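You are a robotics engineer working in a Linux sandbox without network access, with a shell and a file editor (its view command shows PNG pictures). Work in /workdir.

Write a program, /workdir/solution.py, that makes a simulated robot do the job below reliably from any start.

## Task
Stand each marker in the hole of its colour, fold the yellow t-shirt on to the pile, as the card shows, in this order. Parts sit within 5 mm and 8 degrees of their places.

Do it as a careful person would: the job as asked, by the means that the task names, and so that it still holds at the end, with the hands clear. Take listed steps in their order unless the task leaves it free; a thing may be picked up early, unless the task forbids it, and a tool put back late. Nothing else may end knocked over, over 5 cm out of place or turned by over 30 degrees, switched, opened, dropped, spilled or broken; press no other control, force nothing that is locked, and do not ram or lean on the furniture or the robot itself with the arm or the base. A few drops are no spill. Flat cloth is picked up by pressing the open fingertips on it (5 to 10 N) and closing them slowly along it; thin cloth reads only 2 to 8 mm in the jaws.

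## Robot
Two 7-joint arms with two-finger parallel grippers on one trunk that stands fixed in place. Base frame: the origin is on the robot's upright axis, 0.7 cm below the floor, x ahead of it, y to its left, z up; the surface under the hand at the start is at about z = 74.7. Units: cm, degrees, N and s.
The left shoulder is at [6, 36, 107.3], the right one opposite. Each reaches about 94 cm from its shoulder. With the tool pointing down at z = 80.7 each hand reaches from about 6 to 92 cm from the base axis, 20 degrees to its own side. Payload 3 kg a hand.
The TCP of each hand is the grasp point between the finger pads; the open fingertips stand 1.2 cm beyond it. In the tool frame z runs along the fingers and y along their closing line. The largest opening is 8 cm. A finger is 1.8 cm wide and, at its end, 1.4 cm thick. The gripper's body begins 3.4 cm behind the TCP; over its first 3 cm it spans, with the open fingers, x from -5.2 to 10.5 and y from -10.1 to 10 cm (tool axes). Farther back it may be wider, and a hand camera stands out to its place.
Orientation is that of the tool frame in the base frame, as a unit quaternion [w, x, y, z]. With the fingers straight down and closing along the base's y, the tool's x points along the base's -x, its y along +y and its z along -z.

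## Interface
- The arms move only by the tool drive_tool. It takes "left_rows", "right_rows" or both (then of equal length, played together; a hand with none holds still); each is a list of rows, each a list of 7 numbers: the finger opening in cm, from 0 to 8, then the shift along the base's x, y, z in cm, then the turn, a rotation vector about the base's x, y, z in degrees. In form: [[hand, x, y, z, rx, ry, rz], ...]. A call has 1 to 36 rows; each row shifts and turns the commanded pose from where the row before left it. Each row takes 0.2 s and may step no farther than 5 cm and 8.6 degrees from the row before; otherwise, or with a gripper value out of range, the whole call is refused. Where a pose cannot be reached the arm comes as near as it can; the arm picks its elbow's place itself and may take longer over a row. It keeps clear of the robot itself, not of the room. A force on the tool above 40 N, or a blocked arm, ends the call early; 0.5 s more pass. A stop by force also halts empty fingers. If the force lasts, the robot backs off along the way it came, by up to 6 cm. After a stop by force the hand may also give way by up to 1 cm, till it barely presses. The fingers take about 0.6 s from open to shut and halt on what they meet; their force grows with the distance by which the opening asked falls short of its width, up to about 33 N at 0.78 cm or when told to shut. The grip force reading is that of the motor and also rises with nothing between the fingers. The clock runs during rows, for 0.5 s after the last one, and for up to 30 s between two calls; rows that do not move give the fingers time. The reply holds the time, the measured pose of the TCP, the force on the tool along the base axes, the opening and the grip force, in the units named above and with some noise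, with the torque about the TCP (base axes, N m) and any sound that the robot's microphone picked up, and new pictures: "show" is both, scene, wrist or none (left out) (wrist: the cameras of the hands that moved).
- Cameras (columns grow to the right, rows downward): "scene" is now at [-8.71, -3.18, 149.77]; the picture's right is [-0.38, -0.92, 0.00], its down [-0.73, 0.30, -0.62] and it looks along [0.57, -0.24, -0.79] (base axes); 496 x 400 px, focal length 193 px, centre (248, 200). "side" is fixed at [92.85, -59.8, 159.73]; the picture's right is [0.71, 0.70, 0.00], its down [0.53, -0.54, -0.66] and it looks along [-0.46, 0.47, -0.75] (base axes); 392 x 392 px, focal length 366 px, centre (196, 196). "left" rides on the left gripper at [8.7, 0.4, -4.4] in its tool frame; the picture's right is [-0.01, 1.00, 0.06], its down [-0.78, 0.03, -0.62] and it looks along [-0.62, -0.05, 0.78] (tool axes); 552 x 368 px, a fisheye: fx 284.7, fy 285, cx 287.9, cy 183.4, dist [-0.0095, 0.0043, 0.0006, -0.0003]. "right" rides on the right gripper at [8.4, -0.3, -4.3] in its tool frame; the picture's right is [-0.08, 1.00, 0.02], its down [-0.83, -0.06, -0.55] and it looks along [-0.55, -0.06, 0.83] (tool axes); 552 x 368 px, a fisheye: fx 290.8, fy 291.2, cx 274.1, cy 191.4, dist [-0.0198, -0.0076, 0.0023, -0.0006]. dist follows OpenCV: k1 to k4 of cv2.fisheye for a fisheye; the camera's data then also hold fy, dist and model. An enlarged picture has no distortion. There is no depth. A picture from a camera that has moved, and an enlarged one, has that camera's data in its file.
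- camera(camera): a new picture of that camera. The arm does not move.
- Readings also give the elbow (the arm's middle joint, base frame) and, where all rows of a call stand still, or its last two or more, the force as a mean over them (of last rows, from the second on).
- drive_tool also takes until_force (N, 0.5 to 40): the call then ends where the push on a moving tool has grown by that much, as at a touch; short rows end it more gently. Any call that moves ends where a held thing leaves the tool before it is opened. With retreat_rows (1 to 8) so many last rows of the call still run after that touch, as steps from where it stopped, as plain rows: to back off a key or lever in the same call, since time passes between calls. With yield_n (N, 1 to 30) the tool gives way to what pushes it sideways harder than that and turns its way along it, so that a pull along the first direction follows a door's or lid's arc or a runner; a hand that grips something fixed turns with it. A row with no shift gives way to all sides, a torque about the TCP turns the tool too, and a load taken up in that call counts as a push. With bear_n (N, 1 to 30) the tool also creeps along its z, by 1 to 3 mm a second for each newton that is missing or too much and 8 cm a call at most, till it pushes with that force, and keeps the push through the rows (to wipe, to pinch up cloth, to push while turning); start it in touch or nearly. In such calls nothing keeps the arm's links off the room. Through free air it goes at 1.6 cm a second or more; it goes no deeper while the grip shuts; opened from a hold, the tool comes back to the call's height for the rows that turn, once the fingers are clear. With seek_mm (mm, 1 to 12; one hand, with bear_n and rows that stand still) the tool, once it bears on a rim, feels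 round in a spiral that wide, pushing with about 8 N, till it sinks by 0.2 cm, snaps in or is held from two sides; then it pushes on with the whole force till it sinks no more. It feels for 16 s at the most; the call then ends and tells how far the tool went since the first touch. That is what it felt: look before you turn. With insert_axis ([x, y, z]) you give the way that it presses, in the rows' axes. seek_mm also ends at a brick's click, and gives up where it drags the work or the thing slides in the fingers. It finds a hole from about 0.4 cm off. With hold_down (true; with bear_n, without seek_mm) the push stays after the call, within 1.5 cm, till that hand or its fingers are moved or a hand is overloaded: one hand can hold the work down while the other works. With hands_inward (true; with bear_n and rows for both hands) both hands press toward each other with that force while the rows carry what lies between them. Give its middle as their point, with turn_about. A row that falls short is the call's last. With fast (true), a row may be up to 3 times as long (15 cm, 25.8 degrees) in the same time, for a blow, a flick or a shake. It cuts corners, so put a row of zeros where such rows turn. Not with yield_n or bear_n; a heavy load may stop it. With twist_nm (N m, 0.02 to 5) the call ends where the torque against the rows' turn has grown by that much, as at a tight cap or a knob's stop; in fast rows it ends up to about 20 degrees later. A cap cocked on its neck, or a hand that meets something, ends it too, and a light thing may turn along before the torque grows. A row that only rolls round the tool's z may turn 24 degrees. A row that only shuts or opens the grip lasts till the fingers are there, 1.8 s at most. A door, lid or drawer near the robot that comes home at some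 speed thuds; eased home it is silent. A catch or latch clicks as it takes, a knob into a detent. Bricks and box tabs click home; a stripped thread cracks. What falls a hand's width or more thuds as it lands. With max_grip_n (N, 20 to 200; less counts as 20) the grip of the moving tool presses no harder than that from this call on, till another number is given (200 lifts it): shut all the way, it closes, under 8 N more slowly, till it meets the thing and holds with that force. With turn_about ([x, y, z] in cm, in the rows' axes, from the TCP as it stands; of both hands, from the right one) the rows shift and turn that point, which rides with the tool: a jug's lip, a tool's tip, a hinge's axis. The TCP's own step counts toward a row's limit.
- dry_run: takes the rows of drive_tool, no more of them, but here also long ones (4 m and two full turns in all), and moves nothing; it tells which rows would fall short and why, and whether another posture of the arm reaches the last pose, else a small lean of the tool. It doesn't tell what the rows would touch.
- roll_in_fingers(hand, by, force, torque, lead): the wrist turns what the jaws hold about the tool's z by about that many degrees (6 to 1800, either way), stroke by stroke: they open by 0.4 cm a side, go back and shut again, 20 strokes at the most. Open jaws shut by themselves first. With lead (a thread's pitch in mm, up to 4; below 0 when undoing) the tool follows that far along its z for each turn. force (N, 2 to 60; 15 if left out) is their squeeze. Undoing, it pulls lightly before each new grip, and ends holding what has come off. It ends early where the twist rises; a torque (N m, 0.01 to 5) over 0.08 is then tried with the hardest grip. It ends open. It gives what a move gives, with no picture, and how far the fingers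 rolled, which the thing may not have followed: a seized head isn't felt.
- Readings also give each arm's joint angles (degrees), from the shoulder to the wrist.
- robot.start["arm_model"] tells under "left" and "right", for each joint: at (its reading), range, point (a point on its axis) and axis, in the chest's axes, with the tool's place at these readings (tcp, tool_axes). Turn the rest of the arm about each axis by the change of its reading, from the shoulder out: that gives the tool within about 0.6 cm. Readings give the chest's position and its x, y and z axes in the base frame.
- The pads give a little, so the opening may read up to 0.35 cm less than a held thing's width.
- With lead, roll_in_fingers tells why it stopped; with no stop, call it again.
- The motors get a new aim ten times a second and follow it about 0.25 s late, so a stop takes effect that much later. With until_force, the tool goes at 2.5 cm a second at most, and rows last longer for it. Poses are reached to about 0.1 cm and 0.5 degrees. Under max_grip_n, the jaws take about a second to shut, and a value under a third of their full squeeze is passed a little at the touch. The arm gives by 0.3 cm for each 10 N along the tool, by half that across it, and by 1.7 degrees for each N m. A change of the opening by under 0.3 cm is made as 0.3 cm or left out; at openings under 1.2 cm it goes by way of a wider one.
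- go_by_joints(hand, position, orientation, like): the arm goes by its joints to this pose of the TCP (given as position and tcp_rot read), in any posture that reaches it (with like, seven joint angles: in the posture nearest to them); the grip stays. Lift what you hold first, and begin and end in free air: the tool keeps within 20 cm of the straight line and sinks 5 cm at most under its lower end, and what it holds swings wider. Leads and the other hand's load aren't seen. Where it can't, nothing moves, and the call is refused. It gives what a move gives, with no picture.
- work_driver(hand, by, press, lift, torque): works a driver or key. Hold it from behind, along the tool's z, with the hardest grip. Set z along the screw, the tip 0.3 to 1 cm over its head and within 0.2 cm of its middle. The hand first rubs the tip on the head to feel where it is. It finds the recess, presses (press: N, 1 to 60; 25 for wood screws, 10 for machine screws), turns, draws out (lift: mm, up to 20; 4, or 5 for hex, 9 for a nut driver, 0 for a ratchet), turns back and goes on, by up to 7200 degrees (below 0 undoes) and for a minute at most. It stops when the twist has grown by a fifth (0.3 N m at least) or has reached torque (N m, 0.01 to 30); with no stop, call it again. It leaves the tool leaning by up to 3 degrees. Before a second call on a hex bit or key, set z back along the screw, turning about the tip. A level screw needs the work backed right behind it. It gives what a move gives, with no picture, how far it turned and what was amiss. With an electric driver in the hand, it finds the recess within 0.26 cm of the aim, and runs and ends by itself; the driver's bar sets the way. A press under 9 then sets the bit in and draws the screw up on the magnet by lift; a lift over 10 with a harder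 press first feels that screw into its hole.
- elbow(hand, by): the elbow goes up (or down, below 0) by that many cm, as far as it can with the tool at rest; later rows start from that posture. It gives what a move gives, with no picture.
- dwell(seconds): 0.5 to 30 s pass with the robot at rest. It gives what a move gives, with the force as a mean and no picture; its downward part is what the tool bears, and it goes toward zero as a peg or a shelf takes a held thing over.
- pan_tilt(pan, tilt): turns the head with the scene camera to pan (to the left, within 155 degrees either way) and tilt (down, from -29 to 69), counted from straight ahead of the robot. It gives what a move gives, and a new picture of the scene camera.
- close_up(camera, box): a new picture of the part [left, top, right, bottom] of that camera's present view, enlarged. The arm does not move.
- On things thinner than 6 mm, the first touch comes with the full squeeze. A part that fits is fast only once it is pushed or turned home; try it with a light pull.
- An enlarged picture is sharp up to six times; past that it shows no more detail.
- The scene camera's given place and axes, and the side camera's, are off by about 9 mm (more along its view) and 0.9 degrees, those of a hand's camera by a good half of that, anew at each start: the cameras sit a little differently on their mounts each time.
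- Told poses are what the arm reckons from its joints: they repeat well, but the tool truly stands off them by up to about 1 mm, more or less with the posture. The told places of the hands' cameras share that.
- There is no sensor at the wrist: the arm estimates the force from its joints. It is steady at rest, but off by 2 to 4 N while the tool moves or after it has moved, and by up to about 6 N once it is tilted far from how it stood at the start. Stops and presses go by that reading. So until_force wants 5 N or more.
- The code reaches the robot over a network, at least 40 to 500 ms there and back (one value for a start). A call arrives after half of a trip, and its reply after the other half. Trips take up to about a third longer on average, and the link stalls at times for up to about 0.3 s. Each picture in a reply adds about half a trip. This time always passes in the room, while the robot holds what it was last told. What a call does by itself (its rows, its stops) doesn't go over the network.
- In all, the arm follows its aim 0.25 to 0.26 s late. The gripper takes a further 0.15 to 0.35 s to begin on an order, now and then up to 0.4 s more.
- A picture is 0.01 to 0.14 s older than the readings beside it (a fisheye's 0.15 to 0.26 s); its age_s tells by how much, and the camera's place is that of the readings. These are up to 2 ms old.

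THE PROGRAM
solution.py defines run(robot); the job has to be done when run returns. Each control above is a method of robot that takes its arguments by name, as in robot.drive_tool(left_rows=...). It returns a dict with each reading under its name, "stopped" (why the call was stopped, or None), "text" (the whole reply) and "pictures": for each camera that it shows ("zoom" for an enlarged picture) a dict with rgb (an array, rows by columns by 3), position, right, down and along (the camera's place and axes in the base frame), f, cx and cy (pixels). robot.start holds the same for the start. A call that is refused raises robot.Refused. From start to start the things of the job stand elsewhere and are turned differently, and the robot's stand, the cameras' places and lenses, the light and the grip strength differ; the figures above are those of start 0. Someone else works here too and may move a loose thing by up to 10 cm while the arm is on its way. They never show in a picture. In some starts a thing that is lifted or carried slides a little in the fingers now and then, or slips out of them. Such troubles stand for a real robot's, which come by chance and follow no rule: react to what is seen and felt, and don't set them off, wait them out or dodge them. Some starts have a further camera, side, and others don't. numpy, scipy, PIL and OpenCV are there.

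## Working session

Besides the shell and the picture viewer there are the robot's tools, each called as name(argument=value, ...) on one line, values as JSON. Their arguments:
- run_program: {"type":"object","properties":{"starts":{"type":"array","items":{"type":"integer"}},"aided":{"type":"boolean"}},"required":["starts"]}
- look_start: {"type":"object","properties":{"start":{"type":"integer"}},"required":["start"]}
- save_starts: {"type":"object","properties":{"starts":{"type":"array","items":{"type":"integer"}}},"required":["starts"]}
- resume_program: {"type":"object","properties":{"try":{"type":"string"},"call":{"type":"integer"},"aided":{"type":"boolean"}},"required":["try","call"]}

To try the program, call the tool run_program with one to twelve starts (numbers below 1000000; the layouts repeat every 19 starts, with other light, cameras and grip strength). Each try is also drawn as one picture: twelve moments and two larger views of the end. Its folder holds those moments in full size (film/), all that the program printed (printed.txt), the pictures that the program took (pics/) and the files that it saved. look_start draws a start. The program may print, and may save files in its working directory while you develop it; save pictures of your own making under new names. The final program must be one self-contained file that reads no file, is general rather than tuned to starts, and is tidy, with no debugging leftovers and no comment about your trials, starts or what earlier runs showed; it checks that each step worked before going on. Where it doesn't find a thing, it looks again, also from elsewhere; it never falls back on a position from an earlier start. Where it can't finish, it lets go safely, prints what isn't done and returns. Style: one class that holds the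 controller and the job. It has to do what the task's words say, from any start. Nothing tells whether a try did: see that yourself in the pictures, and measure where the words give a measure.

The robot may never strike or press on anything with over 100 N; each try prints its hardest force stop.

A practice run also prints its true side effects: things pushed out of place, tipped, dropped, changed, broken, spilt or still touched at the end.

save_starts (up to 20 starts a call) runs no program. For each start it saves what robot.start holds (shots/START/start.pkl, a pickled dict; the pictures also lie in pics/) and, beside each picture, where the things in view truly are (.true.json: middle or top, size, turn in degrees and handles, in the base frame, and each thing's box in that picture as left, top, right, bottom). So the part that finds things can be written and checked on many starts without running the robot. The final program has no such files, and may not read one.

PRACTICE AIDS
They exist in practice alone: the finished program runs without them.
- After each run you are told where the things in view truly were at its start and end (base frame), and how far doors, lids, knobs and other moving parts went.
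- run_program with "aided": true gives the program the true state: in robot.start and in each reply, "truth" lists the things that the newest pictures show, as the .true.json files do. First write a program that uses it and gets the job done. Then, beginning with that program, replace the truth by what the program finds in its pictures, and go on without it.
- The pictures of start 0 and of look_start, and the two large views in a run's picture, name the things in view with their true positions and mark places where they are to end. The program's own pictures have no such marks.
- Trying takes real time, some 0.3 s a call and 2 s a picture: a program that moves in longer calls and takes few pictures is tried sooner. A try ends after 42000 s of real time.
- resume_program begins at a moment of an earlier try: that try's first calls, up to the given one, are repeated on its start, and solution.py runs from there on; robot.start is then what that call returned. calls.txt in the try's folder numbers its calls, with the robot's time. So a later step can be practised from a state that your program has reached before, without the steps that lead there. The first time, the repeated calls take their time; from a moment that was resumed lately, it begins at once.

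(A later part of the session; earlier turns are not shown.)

View /workdir/tmp/a.png

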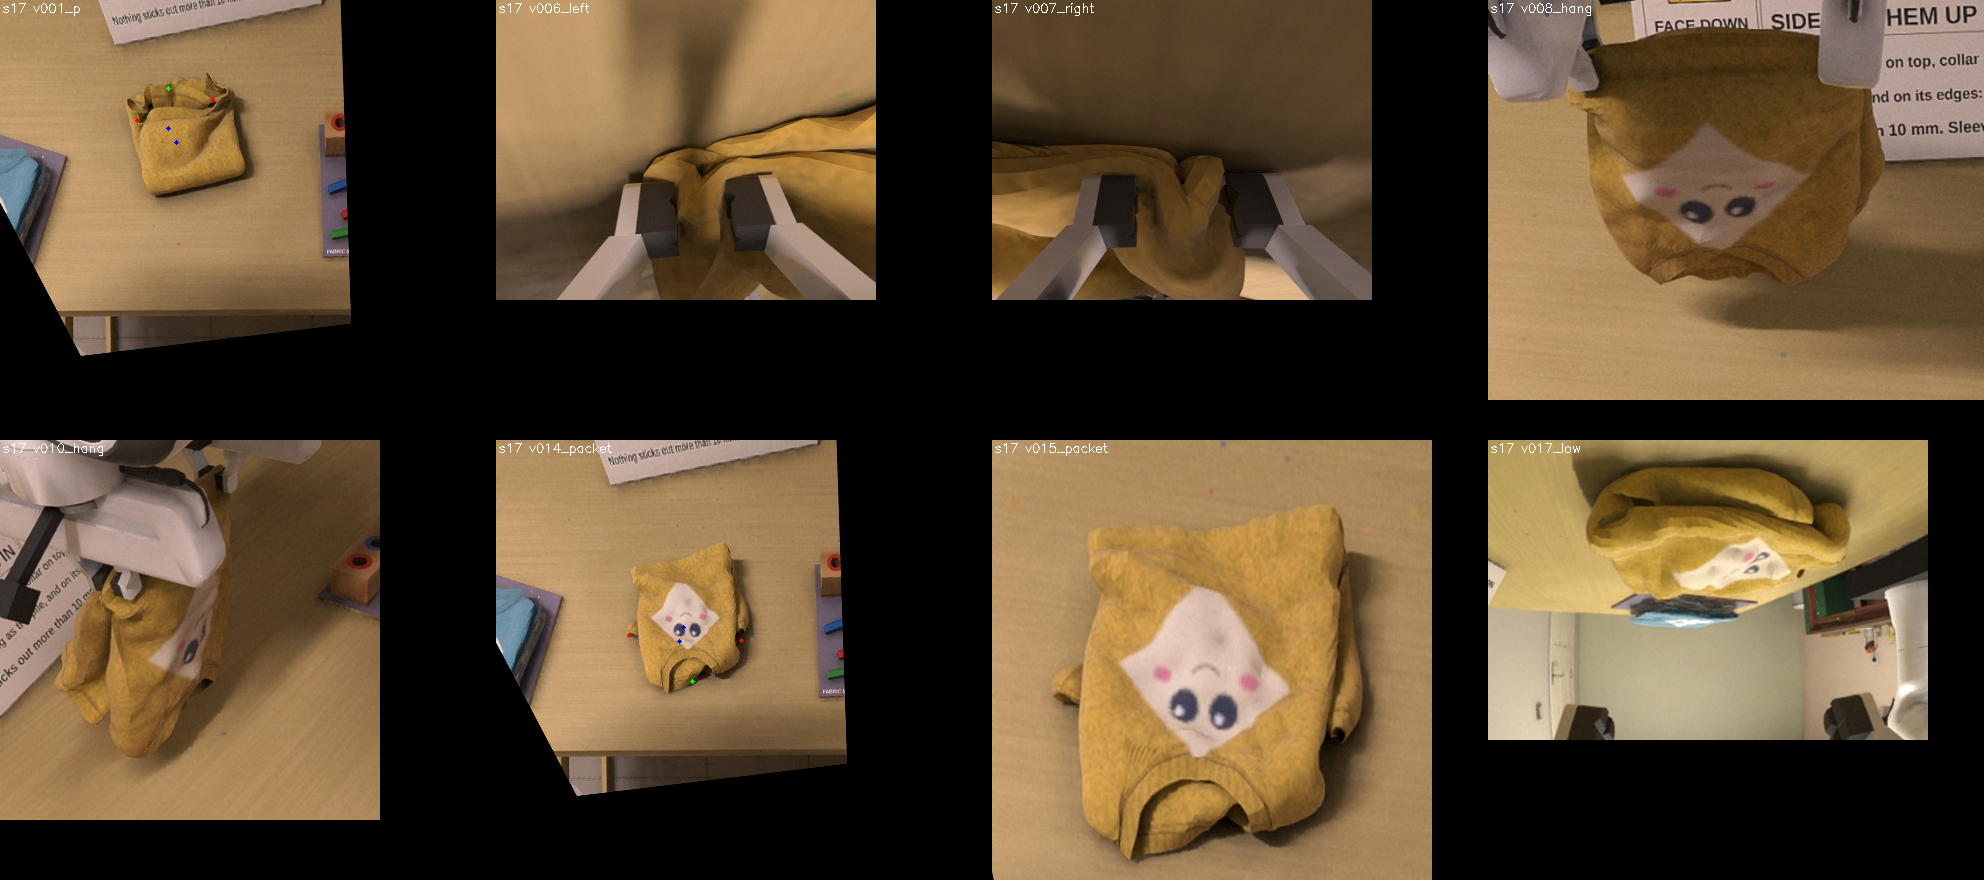

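```bash
cd /workdir && ls && ls runs src dev tmp | head -150 && wc -l src/*.py && cat mk.sh lg.sh vs.py blob.py
```

```text
__pycache__
blob.py
dev
lg.sh
mk.sh
mont.py
pics
runs
shots
solution.py
src
start0
tmp
vs.py
dev:
base.py
kin.py
lib.py
t1.py
t2.py
t3.py
t4.py
t5.py
util.py

runs:
002_start1
003_start0
004_start0
005_start11
005_start12
005_start15
005_start16
005_start17
005_start18
005_start20
005_start23
005_start3
005_start5
005_start8
005_start9
006_start11
006_start12
006_start15
006_start17
006_start20
006_start3
006_start5
006_start8
007_start16
007_start3
008_start11
008_start16
008_start3
008_start4
009_start0
009_start12
009_start13
009_start17
009_start3
009_start4
009_start6
009_start9
010_start17
011_start17
012_start17
013_start17
014_start17
015_start17
016_start17
017_start17
018_start17
019_start17
020_start17

src:
dbg.py
p0.py
p1.py
p2.py
p3.py
p4.py

tmp:
a.png
b.png
common.py
m_scene.png
m_side.png
   75 src/dbg.py
  261 src/p0.py
  155 src/p1.py
  273 src/p2.py
  255 src/p3.py
  348 src/p4.py
 1367 total
#!/bin/bash
cd /workdir; cat src/p0.py src/p1.py src/p2.py src/p3.py src/p4.py > dev/lib.py; cat dev/lib.py src/dbg.py > solution.py; cat >> solution.py; python3 -m py_compile solution.py
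#!/bin/bash
grep -v -E "close_up|camera " $1/log.txt | sed -E "s/ q\[[^]]*\]//g;s/<<module>//;s/<_run_code//;s/drive_tool //;s/'name': 'yellow t-shirt', 'centre.*'top_z'//" | cut -c1-${2:-210}
import sys,glob
sys.path.insert(0,'/workdir/dev')
from util import *
# vs.py scale ncol pattern...
sc=float(sys.argv[1]); n=int(sys.argv[2]); fs=sys.argv[3:]
sheet([cv2.resize(np.array(Image.open(f).convert('RGB')),None,fx=sc,fy=sc,interpolation=cv2.INTER_AREA if sc<1 else cv2.INTER_CUBIC) for f in fs],n,labels=[f.split('/')[1].split('_',1)[1].replace('start','s')+' '+f.split('/')[-1][:-4] for f in fs])
import sys,pickle,zlib,base64,glob
sys.path.insert(0,'/workdir/dev')
from util import load
d=pickle.load(open(sys.argv[1],'rb'))
d.pop('views',None)
if 'side' not in d:
    try: d['side']=load(sys.argv[1].rsplit('/',1)[0]+'/pics/000_side')
    except Exception: pass
print('BLOB=',repr(base64.b85encode(zlib.compress(pickle.dumps(d))).decode()))
```

```bash
cd /workdir && cat src/p0.py src/p1.py
```

```text
"""Stands three markers in their stand, then folds a t-shirt on to a pile.

Lengths are in cm and angles in degrees, in the robot's base frame. A hand's
pose is the vector (x, y, z, yaw, tilt, roll, finger opening); with all three
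angles zero the fingers point down and close along y.
"""
from types import SimpleNamespace

import cv2
import numpy as np
from scipy import ndimage, optimize
from scipy.spatial.transform import Rotation

HANDS = ("left", "right")
SIDE = {"left": 1, "right": -1}
COLOURS = ("red", "green", "blue")
UP = np.array([0.0, 0.0, 1.0])
TIP = 1.2                                # from the TCP to the fingertips
HAND_CAMERA = np.array([8.5, 0.0, -4.3])  # in the tool frame
PILE_HEIGHT = 4.6                        # with its board
MARKER_TILT = 30                         # lean of the hand that takes a marker


# ---------------------------------------------------------------- geometry

def unit(v):
    v = np.asarray(v, float)
    return v / (np.linalg.norm(v, axis=-1, keepdims=True) + 1e-12)


def norm(v):
    return np.linalg.norm(v, axis=-1)


def heading(angle):
    return np.array([np.cos(np.radians(angle)), np.sin(np.radians(angle))])


def bearing(v):
    return float(np.degrees(np.arctan2(v[1], v[0])))


def axes(angle):
    """Rows: the direction of that angle and the direction to its left."""
    return np.array([heading(angle), heading(angle + 90)])


def near(angle, wanted, period=360):
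    """The equivalent of an angle that lies nearest to the wanted one."""
    return wanted + (angle - wanted + period / 2) % period - period / 2


def excess(value, limit):
    return np.maximum(value - limit, 0)


def at(xy, z):
    xy = np.asarray(xy, float)[..., :2]
    return np.concatenate([xy, np.full(xy.shape[:-1] + (1,), z)], -1)


def pose(point, yaw=0.0, tilt=0.0, roll=0.0, grip=0.0):
    return np.array([*point, yaw, tilt, roll, grip], float)


def tool_axes(angles):
    turn = Rotation.from_euler("ZYX", angles, degrees=True)
    return turn.as_matrix() * [-1, 1, -1]


def box_points(along, across, step=1.0):
    a = np.linspace(*along, int(np.ptp(along) / step) + 2)
    b = np.linspace(*across, int(np.ptp(across) / step) + 2)
    return np.stack(np.meshgrid(a, b), -1).reshape(-1, 2)


# ----------------------------------------------------------------- cameras

def camera_axes(cam):
    return np.array([cam["right"], cam["down"], cam["along"]], float)


def fisheye_factor(cam, angle):
    return 1 + sum(k * angle ** (2 * i + 2) for i, k in enumerate(cam["dist"]))


def project(cam, points):
    local = (np.asarray(points, float) - cam["position"]) @ camera_axes(cam).T
    x, y, z = np.moveaxis(local, -1, 0)
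    if cam.get("model") == "fisheye":
        radius = np.hypot(x, y) + 1e-9
        angle = np.arctan2(radius, z)
        scale = angle * fisheye_factor(cam, angle) / radius
    else:
        scale = 1 / np.maximum(z, 1e-3)
    return np.stack([cam["cx"] - 0.5 + cam["f"] * x * scale,
                     cam["cy"] - 0.5 + cam.get("fy", cam["f"]) * y * scale], -1)


def rays(cam, pixels):
    pixels = np.asarray(pixels, float)
    x = (pixels[..., 0] + 0.5 - cam["cx"]) / cam["f"]
    y = (pixels[..., 1] + 0.5 - cam["cy"]) / cam.get("fy", cam["f"])
    z = np.ones_like(x)
    if cam.get("model") == "fisheye":
        angle = radius = np.hypot(x, y) + 1e-9
        for _ in range(6):
            angle = radius / fisheye_factor(cam, angle)
        x, y, z = x * np.sin(angle) / radius, y * np.sin(angle) / radius, np.cos(angle)
    return unit(np.stack([x, y, z], -1) @ camera_axes(cam))


def to_height(cam, points, z):
    """Slides points along their lines of sight to the height z."""
    sight = np.asarray(points, float) - cam["position"]
    return cam["position"] + sight * ((z - cam["position"][2]) / sight[..., 2])[..., None]


def remounted(cam, error):
    """A camera corrected by a turn (rad) and a shift in its own axes."""
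    old = camera_axes(cam)
    new = Rotation.from_rotvec(error[:3]).as_matrix().T @ old
    return dict(cam, position=np.asarray(cam["position"], float) + error[3:] @ old,
                right=new[0], down=new[1], along=new[2])


def triangulate(cams, pixels, seen):
    """Points nearest to their rays, and the angles by which the rays miss."""
    origin = np.array([c["position"] for c in cams])[:, None]
    sight = np.array([rays(c, p) for c, p in zip(cams, pixels)])
    across = (np.eye(3) - sight[..., None] * sight[..., None, :]) * seen[..., None, None]
    points = np.linalg.solve(across.sum(0), (across @ origin[..., None]).sum(0))[..., 0]
    miss = (across @ unit(points - origin)[..., None])[..., 0]
    return points, miss


# ---------------------------------------------------------------- pictures

def plane(centre, up, left, half, res):
    """A grid of points on a plane, laid out like a picture."""
    a = np.arange(half[0], -half[0], -res)[:, None, None]
    b = np.arange(half[1], -half[1], -res)[None, :, None]
    return np.asarray(centre, float) + a * np.asarray(up) + b * np.asarray(left)


def level_plane(centre, z, half, res, angle=0.0):
    return plane(at(centre, z), *at(axes(angle), 0), half, res)


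def grid_points(grid, pixels):
    steps = np.array([grid[0, 1] - grid[0, 0], grid[1, 0] - grid[0, 0]])
    return grid[0, 0] + np.asarray(pixels, float) @ steps


def grid_pixels(grid, points):
    steps = np.array([grid[0, 1] - grid[0, 0], grid[1, 0] - grid[0, 0]])[:, :2]
    return (np.asarray(points)[..., :2] - grid[0, 0, :2]) @ np.linalg.inv(steps)


def grid_values(grid, image, points):
    columns, rows = np.moveaxis(grid_pixels(grid, points), -1, 0)
    return ndimage.map_coordinates(np.asarray(image, float), [rows, columns], order=1, mode="nearest")


def sample(cam, grid):
    """The picture as it would look painted on the points of a grid."""
    pixels = project(cam, grid).astype(np.float32)
    return cv2.remap(np.ascontiguousarray(cam["rgb"], np.uint8), pixels, None, cv2.INTER_LINEAR)


def log_colours(image, blur=1.0):
    smooth = cv2.GaussianBlur(image.astype(np.float32), (0, 0), blur)
    return np.moveaxis(np.log(smooth + 4), -1, 0)


def yellowness(image):
    r, g, b = log_colours(image)
    return (r + g) / 2 - b, r - g


def colour_mask(image, colour):
    """Where a marker's colour is at least half as strong as at its strongest."""
    r, g, b = log_colours(image, 0.7)
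    score, plain, least = {
        "red": (np.minimum(r - g, r - b) - 0.3 * np.maximum(g - b, 0), 0.15, 0.38),
        "green": (np.minimum(g - r, g - b), -0.08, 0.07),
        "blue": (np.minimum(b - r, 1.5 * (b - g)), 0.05, 0.2)}[colour]
    strongest = cv2.erode(score, np.ones((5, 5), np.uint8)).max()
    return (score > max(least, plain + 0.45 * (strongest - plain))) & (image.max(-1) > 18)


def blobs(mask, least=1):
    """The connected parts of a mask, the largest first."""
    labels, _ = ndimage.label(mask)
    sizes = np.bincount(labels.ravel())[1:]
    return [labels == i + 1 for i in np.argsort(-sizes)[:12] if sizes[i] >= least]


def morph(mask, operation, radius):
    disc = cv2.getStructuringElement(cv2.MORPH_ELLIPSE, (2 * radius + 1,) * 2)
    return cv2.morphologyEx(mask.astype(np.uint8), operation, disc) > 0


def hull_of(mask):
    hull = cv2.convexHull(np.argwhere(mask)[:, ::-1].astype(np.int32))
    return cv2.fillConvexPoly(np.zeros(mask.shape, np.uint8), hull, 1) > 0


def signed_distance(mask, res):
    """The distance to a mask's edge, positive inside it."""
    inside = cv2.distanceTransform(mask.astype(np.uint8), cv2.DIST_L2, 5)
    outside = cv2.distanceTransform((~mask).astype(np.uint8), cv2.DIST_L2, 5)
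    return np.clip(np.where(mask, inside - 0.5, 0.5 - outside) * res, -200, 200)


def track_features(cams, grid, patch=11, reach=34):
    """Pixels at which several pictures show the same spots near a plane."""
    views = []
    for cam in cams:
        grey = log_colours(sample(cam, grid), 1.2).mean(0)
        views.append(grey - cv2.GaussianBlur(grey, (0, 0), 10))
    edge = patch + reach
    inner = np.zeros(views[0].shape, np.uint8)
    inner[edge:-edge, edge:-edge] = 1
    spots = cv2.goodFeaturesToTrack(views[0], 90, 0.004, 11, mask=inner, blockSize=7)
    spots = np.zeros((0, 2), int) if spots is None else spots[:, 0].astype(int)
    found = np.tile(spots.astype(float), (len(cams), 1, 1))
    seen = np.zeros(found.shape[:2])
    seen[0] = 1
    for n, (x, y) in enumerate(spots):
        template = views[0][y - patch:y + patch + 1, x - patch:x + patch + 1]
        for k in range(1, len(cams)):
            window = views[k][y - edge:y + edge + 1, x - edge:x + edge + 1]
            score = cv2.matchTemplate(window, template, cv2.TM_CCOEFF_NORMED)
            _, best, _, (u, v) = cv2.minMaxLoc(score[1:-1, 1:-1])
            lines = np.array([score[v + 1, u:u + 3], score[v:v + 3, u + 1]])
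            fine = lines @ [0.5, 0, -0.5] / np.minimum(lines @ [1, -2, 1], -1e-6)
            found[k, n] += np.array([u, v]) + 1 - reach + np.clip(fine, -1, 1)
            seen[k, n] = best > 0.86
    keep = seen.sum(0) >= 3
    pixels = np.array([project(c, grid_points(grid, f)) for c, f in zip(cams, found)])
    return pixels[:, keep], seen[:, keep]


def bar_of(grid, mask):
    """A marker among the blobs of its colour: its foot and its cap end.

    The white band splits it into a long part (the cap) and a short one.
    """
    cell = norm(grid[0, 1] - grid[0, 0]) ** 2
    parts = [grid[b] for b in blobs(morph(mask, cv2.MORPH_CLOSE, 2), 1.0 / cell)]
    for i, cap in enumerate(parts):
        for foot in parts[i + 1:]:
            both = np.concatenate([cap, foot])
            middle = both.mean(0)
            _, spread, directions = np.linalg.svd(both - middle, full_matrices=False)
            axis = directions[0] * np.sign(directions[0] @ (cap.mean(0) - middle))
            low, high = np.percentile((both - middle) @ axis, [0.3, 99.7])
            if 8 < high - low < 15.5 and spread[1] / np.sqrt(len(both)) < 0.75:
                return np.array([middle + low * axis, middle + high * axis])
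    return None


# ------------------------------------------------------------------- reach

def shoulder(hand):
    return np.array([6.0, 36.0 * SIDE[hand], 107.3])


def stretch_of(hand, points, fingers=-UP):
    """How far the wrist is from the shoulder when the fingers point that way."""
    arm = np.asarray(points) - 21.0 * fingers - shoulder(hand)
    along = arm @ fingers
    return np.hypot(along, np.sqrt(np.maximum(norm(arm) ** 2 - along ** 2, 0)) - 8.8)


def reaching(hand, goal):
    """The goal, leaning out or in no more than the arm needs to reach it."""
    hinge = unit(np.cross(goal[:3] - shoulder(hand), UP))
    for lean in sorted(range(-44, 62, 2), key=abs):
        turn = (Rotation.from_rotvec(lean * hinge, degrees=True)
                * Rotation.from_euler("ZYX", goal[3:6], degrees=True))
        if 28 < stretch_of(hand, goal[:3], turn.apply(-UP)) < 69:
            yaw, tilt, roll = turn.as_euler("ZYX", degrees=True)
            return pose(goal[:3], near(yaw, goal[3]), tilt, roll, goal[6])
    return goal


def easy_yaw(hand, point):
    """The yaw at which the wrist is in the middle of its range."""
    return bearing(point[:2] - shoulder(hand)[:2]) - 45 * SIDE[hand]


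def abreast(middle, facing, width):
    """Where two hands are that stand side by side."""
    return {h: middle[:2] + SIDE[h] * width / 2 * heading(facing + 90) for h in HANDS}


# Points on the underside of a hand, in the tool frame: fingers, body, cable and camera.
HAND_SHAPE = np.vstack([
    at(box_points((-0.9, 0.9), (-1.5, 1.5), 4), TIP), at(box_points((-3.3, 3.3), (-10.1, 10.1), 3), -3.4),
    at(box_points((-5.2, -5), (-7, 7), 3), -4), at(box_points((5, 10.5), (-2.5, 2.5), 3), -3.4)])


# ------------------------------------------------------- the shirt's shape

# Half of the flat shirt, as (toward the collar, to the left) from its middle.
HEM, ARMPIT, CUFF_LOW, CUFF_TOP, SHOULDER, NECK = HALF_SHIRT = np.array([
    [-21.2, 15.2], [3.7, 15.4], [3.9, 19.7], [9.2, 23.4], [17.2, 13.2], [21.0, 5.0]])
SHIRT = np.vstack([HALF_SHIRT, HALF_SHIRT[::-1] * [1, -1]])


def placed(lay, points):
    """Where points of the flat shirt lie.

    A lay is (x, y, angle, scale, way, limit): what is farther than limit from
    the shirt's middle in the direction way is folded back.
    """
    way = heading(lay[4])
    points = points - 2 * np.maximum(points @ way - lay[5], 0)[..., None] * way
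    return lay[:2] + lay[3] * points @ axes(lay[2])


def flaps(lay):
    """The outlines of the parts on either side of a lay's fold."""
    beyond = SHIRT @ heading(lay[4]) - lay[5]
    parts = [], []
    for i in range(len(SHIRT)):
        if (beyond[i - 1] > 0) != (beyond[i] > 0):
            cut = SHIRT[i] + (SHIRT[i - 1] - SHIRT[i]) * beyond[i] / (beyond[i] - beyond[i - 1])
            for part in parts:
                part.append(cut)
        parts[int(beyond[i] > 0)].append(SHIRT[i])
    return [placed(lay, np.array(part)) for part in parts if part]


def painted(outlines, centre, res):
    image = np.zeros((int(72 / res),) * 2, np.uint8)
    for outline in outlines:
        corners = np.round((outline - centre + 36) / res * 16).astype(np.int32)
        cv2.fillPoly(image, [corners], 1, shift=4)
    return image


def centroid(image, res):
    return np.argwhere(image).mean(0)[::-1] * res - 36


def outline_of(grid, mask):
    contours, _ = cv2.findContours(mask.astype(np.uint8), cv2.RETR_EXTERNAL, cv2.CHAIN_APPROX_NONE)
    return grid_points(grid, max(contours, key=cv2.contourArea)[:, 0])[:, :2]


def fit_lay(outline, folded):
    """The lay that best fills an outline, and the share by which they agree."""
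    centre = centroid(painted([outline], outline.mean(0), 0.5), 0.5) + outline.mean(0)
    folds = [(way, limit) for way in range(0, 360, 6) for limit in np.arange(0, 19, 1.5)]
    lays = [np.array([0, 0, 0, 1, *fold], float) for fold in (folds if folded else [(0, 99)])]
    for lay in lays:
        lay[:2] = -centroid(painted(flaps(lay), 0, 1.0), 1.0)
    angles = np.arange(-180, 180, 5)
    shapes = np.array([painted(flaps(lay), 0, 1.0).ravel() for lay in lays], np.float32)
    views = np.array([painted([(outline - centre) @ axes(a).T], 0, 1.0).ravel() for a in angles], np.float32)
    common = shapes @ views.T
    share = common / (shapes.sum(1)[:, None] + views.sum(1) - common)
    seen = painted([outline], centre, 0.25)

    def misfit(lay):
        shape = painted(flaps(lay), centre, 0.25)
        return cv2.countNonZero(shape ^ seen) / cv2.countNonZero(shape | seen) + 3 * (lay[3] - 1) ** 2

    fits = []
    for _ in range(4 if folded else 2):
        i, k = np.unravel_index(share.argmax(), share.shape)
        share[:, np.abs(near(angles - angles[k], 0)) < 20] = 0
        lay = np.array([*(centre + lays[i][:2] @ axes(angles[k])), angles[k], *lays[i][3:]])
        for size in (1.0, 0.5):
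            simplex = lay + size * np.vstack([np.zeros(6), np.diag([1, 1, 3, 0.03, 4, 1])])
            lay = optimize.minimize(misfit, lay, method="Nelder-Mead",
                                    options={"initial_simplex": simplex, "maxfev": 160}).x
        fits.append((lay, 1 - misfit(lay)))
    return max(fits, key=lambda fit: fit[1])


def corner_of(outline, lay, corner, side):
    """Where a corner of the shirt really is, given where the lay expects it."""
    i = int(norm(SHIRT - corner * [1, side]).argmin())
    outward = unit(unit(SHIRT[i] - SHIRT[i - 1]) + unit(SHIRT[i] - SHIRT[(i + 1) % len(SHIRT)]))
    expected, beyond = placed(lay, np.array([SHIRT[i], SHIRT[i] + 0.1 * outward]))
    score = outline @ unit(beyond - expected) - 2 * np.maximum(norm(outline - expected) - 4.5, 0)
    return outline[score > score.max() - 0.25].mean(0)


def seated(grid, mask, point, closing, opening, margin=0.1):
    """The spot nearest to point at which both fingertips stand on the cloth."""
    depth = signed_distance(mask, norm(grid[0, 1] - grid[0, 0]))
    spots = point + box_points((-8, 8), (-8, 8), 0.2)
    tips = box_points((-1, 1), (-1, 1), 2) * [opening / 2 + 0.7, 0.9] @ axes(closing)
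    lack = margin - grid_values(grid, depth, spots[:, None] + tips).min(1)
    return spots[(norm(spots - point) + 20 * lack.clip(0)).argmin()]


def corners_in_sight(outline, lay, corner):
    """A corner and its twin, if both lie on the outline and well apart."""
    found = [corner_of(outline, lay, corner, side) for side in (1, -1)]
    expected = placed(lay, corner * np.array([[1, 1], [1, -1]]))
    close = all(norm(outline - e).min() < 3 and norm(f - e) < 6.5 for f, e in zip(found, expected))
    return found if close and norm(found[0] - found[1]) > 1.55 * corner[1] else None


def is_smooth(seen, lay, tries):
    """Whether the spread shirt has no corner turned in; less is asked after many tries."""
    edge = np.linspace(SHIRT, np.roll(SHIRT, 1, 0), 5).reshape(-1, 2)
    off = np.abs(grid_values(seen.grid, signed_distance(seen.mask, 0.2), placed(lay, edge)))
    sleeve = (np.abs(edge[:, 1]) > 14) & (edge[:, 0] > 0)
    return np.all(off < np.where(sleeve, 3.2, 1.8) + 0.3 * excess(tries, 2))
```

```bash
cd /workdir && cat src/p2.py src/dbg.py
```

```text
class Job:
    """The controller and the job."""

    def __init__(self, robot):
        self.robot = robot
        self.now = dict(robot.start)
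        self.aim = {h: pose(np.zeros(3), grip=self.gap(h)) for h in HANDS}
        for hand in HANDS:
            self.aim[hand] = self.measured(hand)
        self.mount = {name: np.zeros(6) for name in HANDS + ("scene",)}
        self.head = None
        self.table = 74.2
        self.tones = self.dropped_at = None
        self.misses = 0
        self.chance = np.random.default_rng(0)

    # -------------------------------------------------------------- moving

    def gap(self, hand):
        return float(np.clip(self.now[hand + "_finger_gap"], 0, 8))

    def measured(self, hand):
        w, x, y, z = self.now[hand + "_tcp_rot"]
        turn = Rotation.from_quat([x, y, z, w]).as_matrix() * [-1, 1, -1]
        yaw, tilt, roll = Rotation.from_matrix(turn).as_euler("ZYX", degrees=True)
        aim = self.aim[hand]
        return pose(self.now[hand + "_position"], near(yaw, aim[3]), tilt, roll, aim[6])

    def changed(self, hand, shift=(0, 0, 0), **parts):
        """The hand's present aim, shifted and with some of its parts replaced."""
        new = self.aim[hand].copy()
        new[:3] += shift
        for name, value in parts.items():
            new[("x", "y", "z", "yaw", "tilt", "roll", "grip").index(name)] = value
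        return new

    def move(self, ways, step=4.8, rest=0, **options):
        """Drives one hand or both through lists of poses, in step with each other.

        step is the longest shift in a row: one number, or one for each pose.
        Returns whether the hands came to the last poses.
        """
        ways = {h: np.atleast_2d(w) for h, w in ways.items()}
        track = {h: [self.aim[h]] for h in ways}
        legs = len(next(iter(ways.values())))
        most = 24.0 if options.get("fast") else 8.0
        for i, longest in enumerate(np.broadcast_to(step, legs)):
            change = {h: ways[h][i] - track[h][-1] for h in ways}
            count = max(max(norm(c[:3]) / longest, abs(c[6]) / longest / 1.5,
                            np.hypot(abs(c[3]) + abs(c[5]), c[4]) / most) for c in change.values())
            for hand in ways:
                rows = max(1, int(np.ceil(count - 1e-6)))
                track[hand] += list(np.linspace(track[hand][-1], ways[hand][i], rows + 1)[1:])
        track = {h: np.array(t + t[-1:] * rest) for h, t in track.items()}
        for first in range(0, len(next(iter(track.values()))) - 1, 36):
            rows = {}
            for hand in ways:
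                part = track[hand][first:first + 37]
                turns = Rotation.from_euler("ZYX", part[:, 3:6], degrees=True)
                rows[hand + "_rows"] = np.column_stack([
                    np.clip(part[1:, 6], 0, 8), np.diff(part[:, :3], axis=0),
                    (turns[1:] * turns[:-1].inv()).as_rotvec(degrees=True)]).tolist()
            self.now.update(self.robot.drive_tool(**rows, **options))
            for hand in ways:
                self.aim[hand] = track[hand][first:first + 37][-1].copy()
            stopped = bool(self.now["stopped"])
            arrived = all([self.settle(h, stopped or "bear_n" in options) for h in ways])
            if stopped or not (arrived or "bear_n" in options):
                return False
        return True

    def settle(self, hand, anyway):
        """Takes the measured pose as the aim if the hand is not at its aim."""
        real, aim = self.measured(hand), self.aim[hand]
        arrived = norm(real[:3] - aim[:3]) < 1.0 and np.abs(real[3:6] - aim[3:6]).max() < 5
        if anyway or not arrived:
            self.aim[hand] = real
        return arrived

    def trim(self, goals, within=0.12):
        """Removes what is left between the measured poses and the goals."""
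        for _ in range(3):
            off = {h: g - self.measured(h) for h, g in goals.items()}
            if all(norm(o[:3]) < within and np.abs(o[3:6]).max() < 1.2 for o in off.values()):
                break
            if any(norm(o[:3]) > 4 for o in off.values()):
                return False
            for hand in goals:
                self.aim[hand] = self.measured(hand)
            self.move(goals, step=2, rest=1)
        return all(norm((g - self.measured(h))[:3]) < 3 * within for h, g in goals.items())

    def travel(self, goals, clear=17.0, rest=0):
        """Goes to the goals by way of a height at which nothing stands."""
        ways = {}
        for hand, goal in goals.items():
            up, over = self.aim[hand].copy(), np.array(goal)
            up[2], over[2] = (max(z, self.table + clear) for z in (up[2], over[2]))
            ways[hand] = [up, over, goal + pose(min(3.2, over[2] - goal[2]) * UP), goal]
        return self.move(ways, step=(4.8, 4.8, 3.5, 0.8), rest=rest)

    def parked(self, hand):
        return pose([30, 48 * SIDE[hand], 120], grip=8)

    def park(self, *hands):
        """Takes hands out of the head camera's sight."""
        goals = {h: self.parked(h) for h in hands or HANDS}
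        goals = {h: g for h, g in goals.items() if norm(g - self.aim[h]) > 1}
        if goals and not self.travel(goals):
            for hand, goal in goals.items():
                self.travel({hand: goal})
        for hand, goal in goals.items():
            twist = np.abs(self.now[hand + "_joint angles"])[[0, 2, 4]].max()
            if twist > 45 or norm(goal - self.aim[hand]) > 3:
                self.unwind(hand, goal)

    def unwind(self, hand, goal):
        """Goes to a pose in free air by the joints, into a posture with the elbow up."""
        x, y, z, w = Rotation.from_matrix(tool_axes(goal[3:6])).as_quat()
        wrist = goal[:3] - 20 * tool_axes(goal[3:6])[:, 2]
        swing = -SIDE[hand] * bearing(wrist[:2] - [6, 36 * SIDE[hand]])
        spin = swing + SIDE[hand] * goal[3]
        bend = goal[4] * np.sin(np.radians(spin))
        easy = [swing, 10, 0, 115, float(bend), 70, float(np.clip(spin - 0.4 * bend, -200, 110))]
        try:
            self.now.update(self.robot.go_by_joints(
                hand=hand, position=goal[:3].tolist(), orientation=[w, x, y, z], like=easy))
        except self.robot.Refused:
            return False
        self.aim[hand][:6] = goal[:6]
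        return self.settle(hand, True)

    # ------------------------------------------------------------- looking

    def hand_picture(self, hand):
        return remounted(self.robot.camera(camera=hand)["pictures"][hand], self.mount[hand])

    def head_picture(self, points):
        """An enlarged picture of the head camera that holds all these points."""
        size = np.array(self.head["rgb"].shape[1::-1], float)
        pixels = project(remounted(self.head, self.mount["scene"]), np.reshape(points, (-1, 3)))
        low, high = pixels.min(0), pixels.max(0)
        half = size / 2 * np.clip(((high - low) / size).max(), 1 / 7, 1)
        middle = np.clip((low + high) / 2, half, size - half)
        box = np.round([*(middle - half), *(middle + half)]).astype(int).tolist()
        cam = self.robot.close_up(camera="scene", box=box)["pictures"]["zoom"]
        return remounted(cam, self.mount["scene"])

    def head_picture_of(self, centre, half):
        return self.head_picture(centre + half * at(np.vstack([np.eye(2), -np.eye(2)]), 0))

    def viewpoint(self, target, distance, yaw, tilt):
        """The pose from which a hand's camera sees the target clear of the fingers."""
        sight = np.array([-np.sin(np.radians(27)), 0, np.cos(np.radians(27))])
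        point = target - tool_axes([yaw, tilt, 0]) @ (HAND_CAMERA + distance * sight)
        return pose(point, yaw, tilt, grip=8)

    def find_boards(self):
        """Rough places of the pile and of the markers' board."""
        for pan, tilt in ((0, 48), (-20, 52), (20, 52), (0, 38)):
            self.head = self.robot.pan_tilt(pan=pan, tilt=tilt)["pictures"]["scene"]
            grid = level_plane((55, 0), self.table + 2, (30, 85), 0.4)
            r, g, b = log_colours(sample(self.head, grid), 0.5)
            blue = blobs((b - r > 0.26) & (g - r > 0.14), 600)
            if not blue:
                continue
            pile = grid[ndimage.binary_fill_holes(blue[0])].mean(0)
            score = (norm(grid - pile) > 40).astype(float)
            for mask, size, power in (((g - r > 0.18) & (g - b > 0.1), 70, 0.3),
                                      ((b - r > 0.3) & (b - g > 0.14), 70, 0.3),
                                      (b - g > np.median(b - g) + 0.22, 45, 1.0)):
                score *= ndimage.uniform_filter(mask.astype(float), size).clip(0) ** power
            if score.max() > 0.005:
                score = ndimage.gaussian_filter(score, 5)
                return pile[:2], grid.reshape(-1, 3)[score.argmax(), :2] + [3, 0]
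        raise RuntimeError("the pile and the markers' board are not to be seen")

    def survey(self):
        """Looks at both boards from several sides, to learn how the cameras sit."""
        self.park()
        self.pile_spot, self.board_spot = self.find_boards()
        spots = {"left": at(self.pile_spot, self.table + 4), "right": at(self.board_spot, self.table + 1)}
        from_head = {h: self.head_picture_of(spots[h], 21) for h in HANDS}
        views = {h: [] for h in HANDS}
        for yaw, tilt in ((0, 32), (-65, 10), (0, -8), (80, -5), (130, 25)):
            goals = {h: self.viewpoint(spots[h], 34, -SIDE[h] * yaw, tilt) for h in HANDS}
            self.move(goals, rest=3)
            for hand in HANDS:
                views[hand].append((hand, self.hand_picture(hand)))
        groups = [(views[h] + [("scene", from_head[h])], spots[h]) for h in HANDS]
        self.calibrate(groups)
        self.views = {h: [remounted(c, self.mount[h]) for _, c in views[h]] for h in HANDS}
        self.park()
        self.map_table()
        self.feel_table()

    def calibrate(self, groups):
        """Finds the mounting errors with which all pictures agree."""
        names = list(self.mount)
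        spread = np.tile([0.01, 0.01, 0.01, 0.5, 0.5, 0.5], 3)
        tracks = [list(track_features([c for _, c in views], level_plane(spot, spot[2], (22, 20), 0.1)))
                  for views, spot in groups]
        if min(seen.shape[1] for _, seen in tracks) < 6:
            raise RuntimeError("the cameras do not show the same things")

        def solve(errors):
            mount = dict(zip(names, (errors * spread).reshape(3, 6)))
            return [triangulate([remounted(c, mount[n]) for n, c in views], *track)
                    for (views, _), track in zip(groups, tracks)]

        def misfit(errors):
            return np.concatenate([miss.ravel() / 0.002 for _, miss in solve(errors)] + [errors])

        errors = np.zeros(18)
        for loss, scale, limit in (("soft_l1", 3, 0.02), ("cauchy", 2, 0.008), ("cauchy", 1, 0.004)):
            errors = optimize.least_squares(misfit, errors, loss=loss, f_scale=scale, max_nfev=20).x
            for track, (_, miss) in zip(tracks, solve(errors)):
                worst = norm(miss).max(0)
                track[:] = [part[:, worst <= max(limit, np.median(worst))] for part in track]
        self.mount = dict(zip(names, (errors * spread).reshape(3, 6)))
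        self.table = float(np.percentile(solve(errors)[1][0][:, 2], 12)) - 0.5

    def map_table(self):
        """Maps the bare top of the table, and the room that the shirt has on it."""
        middle = (self.pile_spot + self.board_spot) / 2
        grid = level_plane((55, middle[1] - 15), self.table, (42, 68), 0.4)
        cam = self.head_picture(at([[30, middle[1] + 48], [30, middle[1] - 72], [90, middle[1]],
                                    [16, middle[1]]], self.table))
        image = sample(cam, grid)
        g = log_colours(image)[1]
        yellow, red = yellowness(image)
        between = (np.abs(grid[..., 0] - 57) < 18) & (np.abs(grid[..., 1] - middle[1]) < 24)
        yellow, red = yellow - np.median(yellow[between]), red - np.median(red[between])

        best = (-np.inf, None, None)
        starts = at(np.column_stack([np.arange(16, 42, 0.3), np.zeros(87)]), 0)[:, None, :2]
        for angle in np.arange(-14, 14.1, 0.5):
            ahead, along = axes(angle)
            lines = starts + np.arange(-24, 28)[:, None] * along
            drop = grid_values(grid, g, lines + 0.8 * ahead) - grid_values(grid, g, lines - 0.8 * ahead)
            drop = np.percentile(drop, 25, axis=1)
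            drop *= np.median(grid_values(grid, g, lines + 2 * ahead), axis=1) > np.median(g[between]) - 0.6
            if drop.max() > best[0]:
                best = (drop.max(), angle, starts[drop.argmax(), 0])
        _, self.table_angle, self.table_edge = best
        on_top = (grid[..., :2] - self.table_edge) @ heading(self.table_angle) > 0

        bare = (yellow > -0.17) & (yellow < 0.16) & (np.abs(red) < 0.1)
        self.bare = morph(morph(bare, cv2.MORPH_CLOSE, 1), cv2.MORPH_OPEN, 3) & on_top
        things = morph(yellow < -0.17, cv2.MORPH_OPEN, 2) & on_top
        self.board, self.tall = np.zeros_like(on_top), np.zeros_like(on_top)
        for thing in blobs(things, 700):
            centre = grid[thing].mean(0)[:2]
            if norm(centre - self.board_spot) < 12:
                self.board |= hull_of(thing)
            elif norm(centre - self.pile_spot) > 15 and centre[0] > 62:
                self.tall |= ndimage.binary_fill_holes(thing)
        self.map_grid, self.on_top = grid, on_top

    def feel_table(self):
        """Finds the table's height with the fingertips."""
        grid = self.map_grid
        cost = norm(grid[..., :2] - (self.board_spot + [0, -22])) + 100 * (signed_distance(self.bare, 0.4) < 11)
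        spot = grid.reshape(-1, 3)[cost.argmin()]
        self.travel({"right": pose(at(spot, self.table + TIP + 1.5), grip=3)}, rest=2)
        self.move({"right": self.changed("right", -4.5 * UP)}, step=0.15, until_force=6)
        if not self.now["stopped"]:
            raise RuntimeError("the table is not where the cameras show it")
        self.move({"right": self.aim["right"]}, rest=6, bear_n=6)
        self.table = self.measured("right")[2] - TIP
        self.park("right")


import time, pickle, json, sys
np.set_printoptions(precision=2, suppress=True, linewidth=200)
LOG = open("log.txt", "w")
def log(*a):
    print(*a, file=LOG, flush=True)


class Spy:
    def __init__(self, robot):
        self._r = robot; self.start = robot.start; self.Refused = robot.Refused
        self.n = 0; self.t0 = time.time(); self.truth = robot.start.get("truth", []); self.t = 0

    def __getattr__(self, name):
        f = getattr(self._r, name)
        def call(**kw):
            r = f(**kw); self.n += 1
            if r.get("pictures") and "truth" in r:
                self.truth = r["truth"]
            who = []; fr = sys._getframe(1)
            while fr and len(who) < 3:
                if fr.f_code.co_name not in ("move", "<listcomp>", "<dictcomp>"): who.append(fr.f_code.co_name)
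                fr = fr.f_back
            self.t = r.get("t", self.t)
            hs = [h for h in HANDS if h + "_rows" in kw or kw.get("hand") == h]
            log(f"#{self.n} t={self.t} real={time.time()-self.t0:.0f} {name} {'<'.join(who)}",
                *[f"{h[0]}{r[h+'_position']} F{r[h+'_force']} gap{r[h+'_finger_gap']} q{np.round(r[h+'_joint angles']).astype(int).tolist()}" for h in hs],
                ("STOP " + r["stopped"][:150]) if r.get("stopped") else "")
            return r
        return call

    def thing(self, name="yellow t-shirt"):
        return next((t for t in self.truth if t["name"] == name), None)


def save(name, im):
    cv2.imwrite(name + ".png", im[..., ::-1] if im.ndim == 3 else im.astype(np.uint8) * (255 if im.dtype == bool else 1))


def dump(job, tag=""):
    d = {k: v for k, v in job.__dict__.items() if k not in ("robot", "now") and not callable(v)}
    pickle.dump(d, open(f"state_{job.robot.n}{tag}.pkl", "wb"))


def restore(robot, blob):
    import zlib, base64
    spy = Spy(robot)
    if "left_position" not in spy.start:
        spy.start = {**spy.start, **spy.dwell(seconds=0.5)}
    j = Job(spy)
    j.__dict__.update(pickle.loads(zlib.decompress(base64.b85decode(blob))))
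    for h in HANDS: j.aim[h] = j.measured(h)
    return j


def shot(j, tag):
    grid, im, m, w = j.look_at_shirt(); t = j.robot.thing(); log(tag, t)
    im = im.copy()
    for i, c in enumerate(t['own_corners'] + [t['neck']] if t else []):
        cv2.circle(im, tuple(grid_pixels(grid, np.array(c)).round().astype(int).tolist()), 2, [(255,0,0),(255,0,0),(0,0,255),(0,0,255),(0,255,0)][i], -1)
    save(f'v{j.robot.n:03d}_{tag}', im)
    return grid, m, t


def air(j, tag):
    c = j.head_picture([j.spot(-5, b, h) for b in (-32, 32) for h in (0, 58)]); log(tag, j.robot.thing()); save(f'v{j.robot.n:03d}_{tag}', cv2.resize(c['rgb'], (380, 306)))


def peek(j, tag, p, half, cam="side"):
    c = j.side if cam == "side" else j.head
    H, W = c["rgb"].shape[:2]; u, v = project(c, p); r = min(half * c["f"] / norm(np.asarray(p) - c["position"]), W / 2)
    u = np.clip(u, r, W - r); v = np.clip(v, r * H / W, H - r * H / W)
    z = j.robot.close_up(camera=cam, box=[int(u - r), int(v - r * H / W), int(u + r), int(v + r * H / W)])["pictures"]["zoom"]
    save(f'v{j.robot.n:03d}_{tag}', cv2.resize(z['rgb'], (380, int(380 * H / W))))
```

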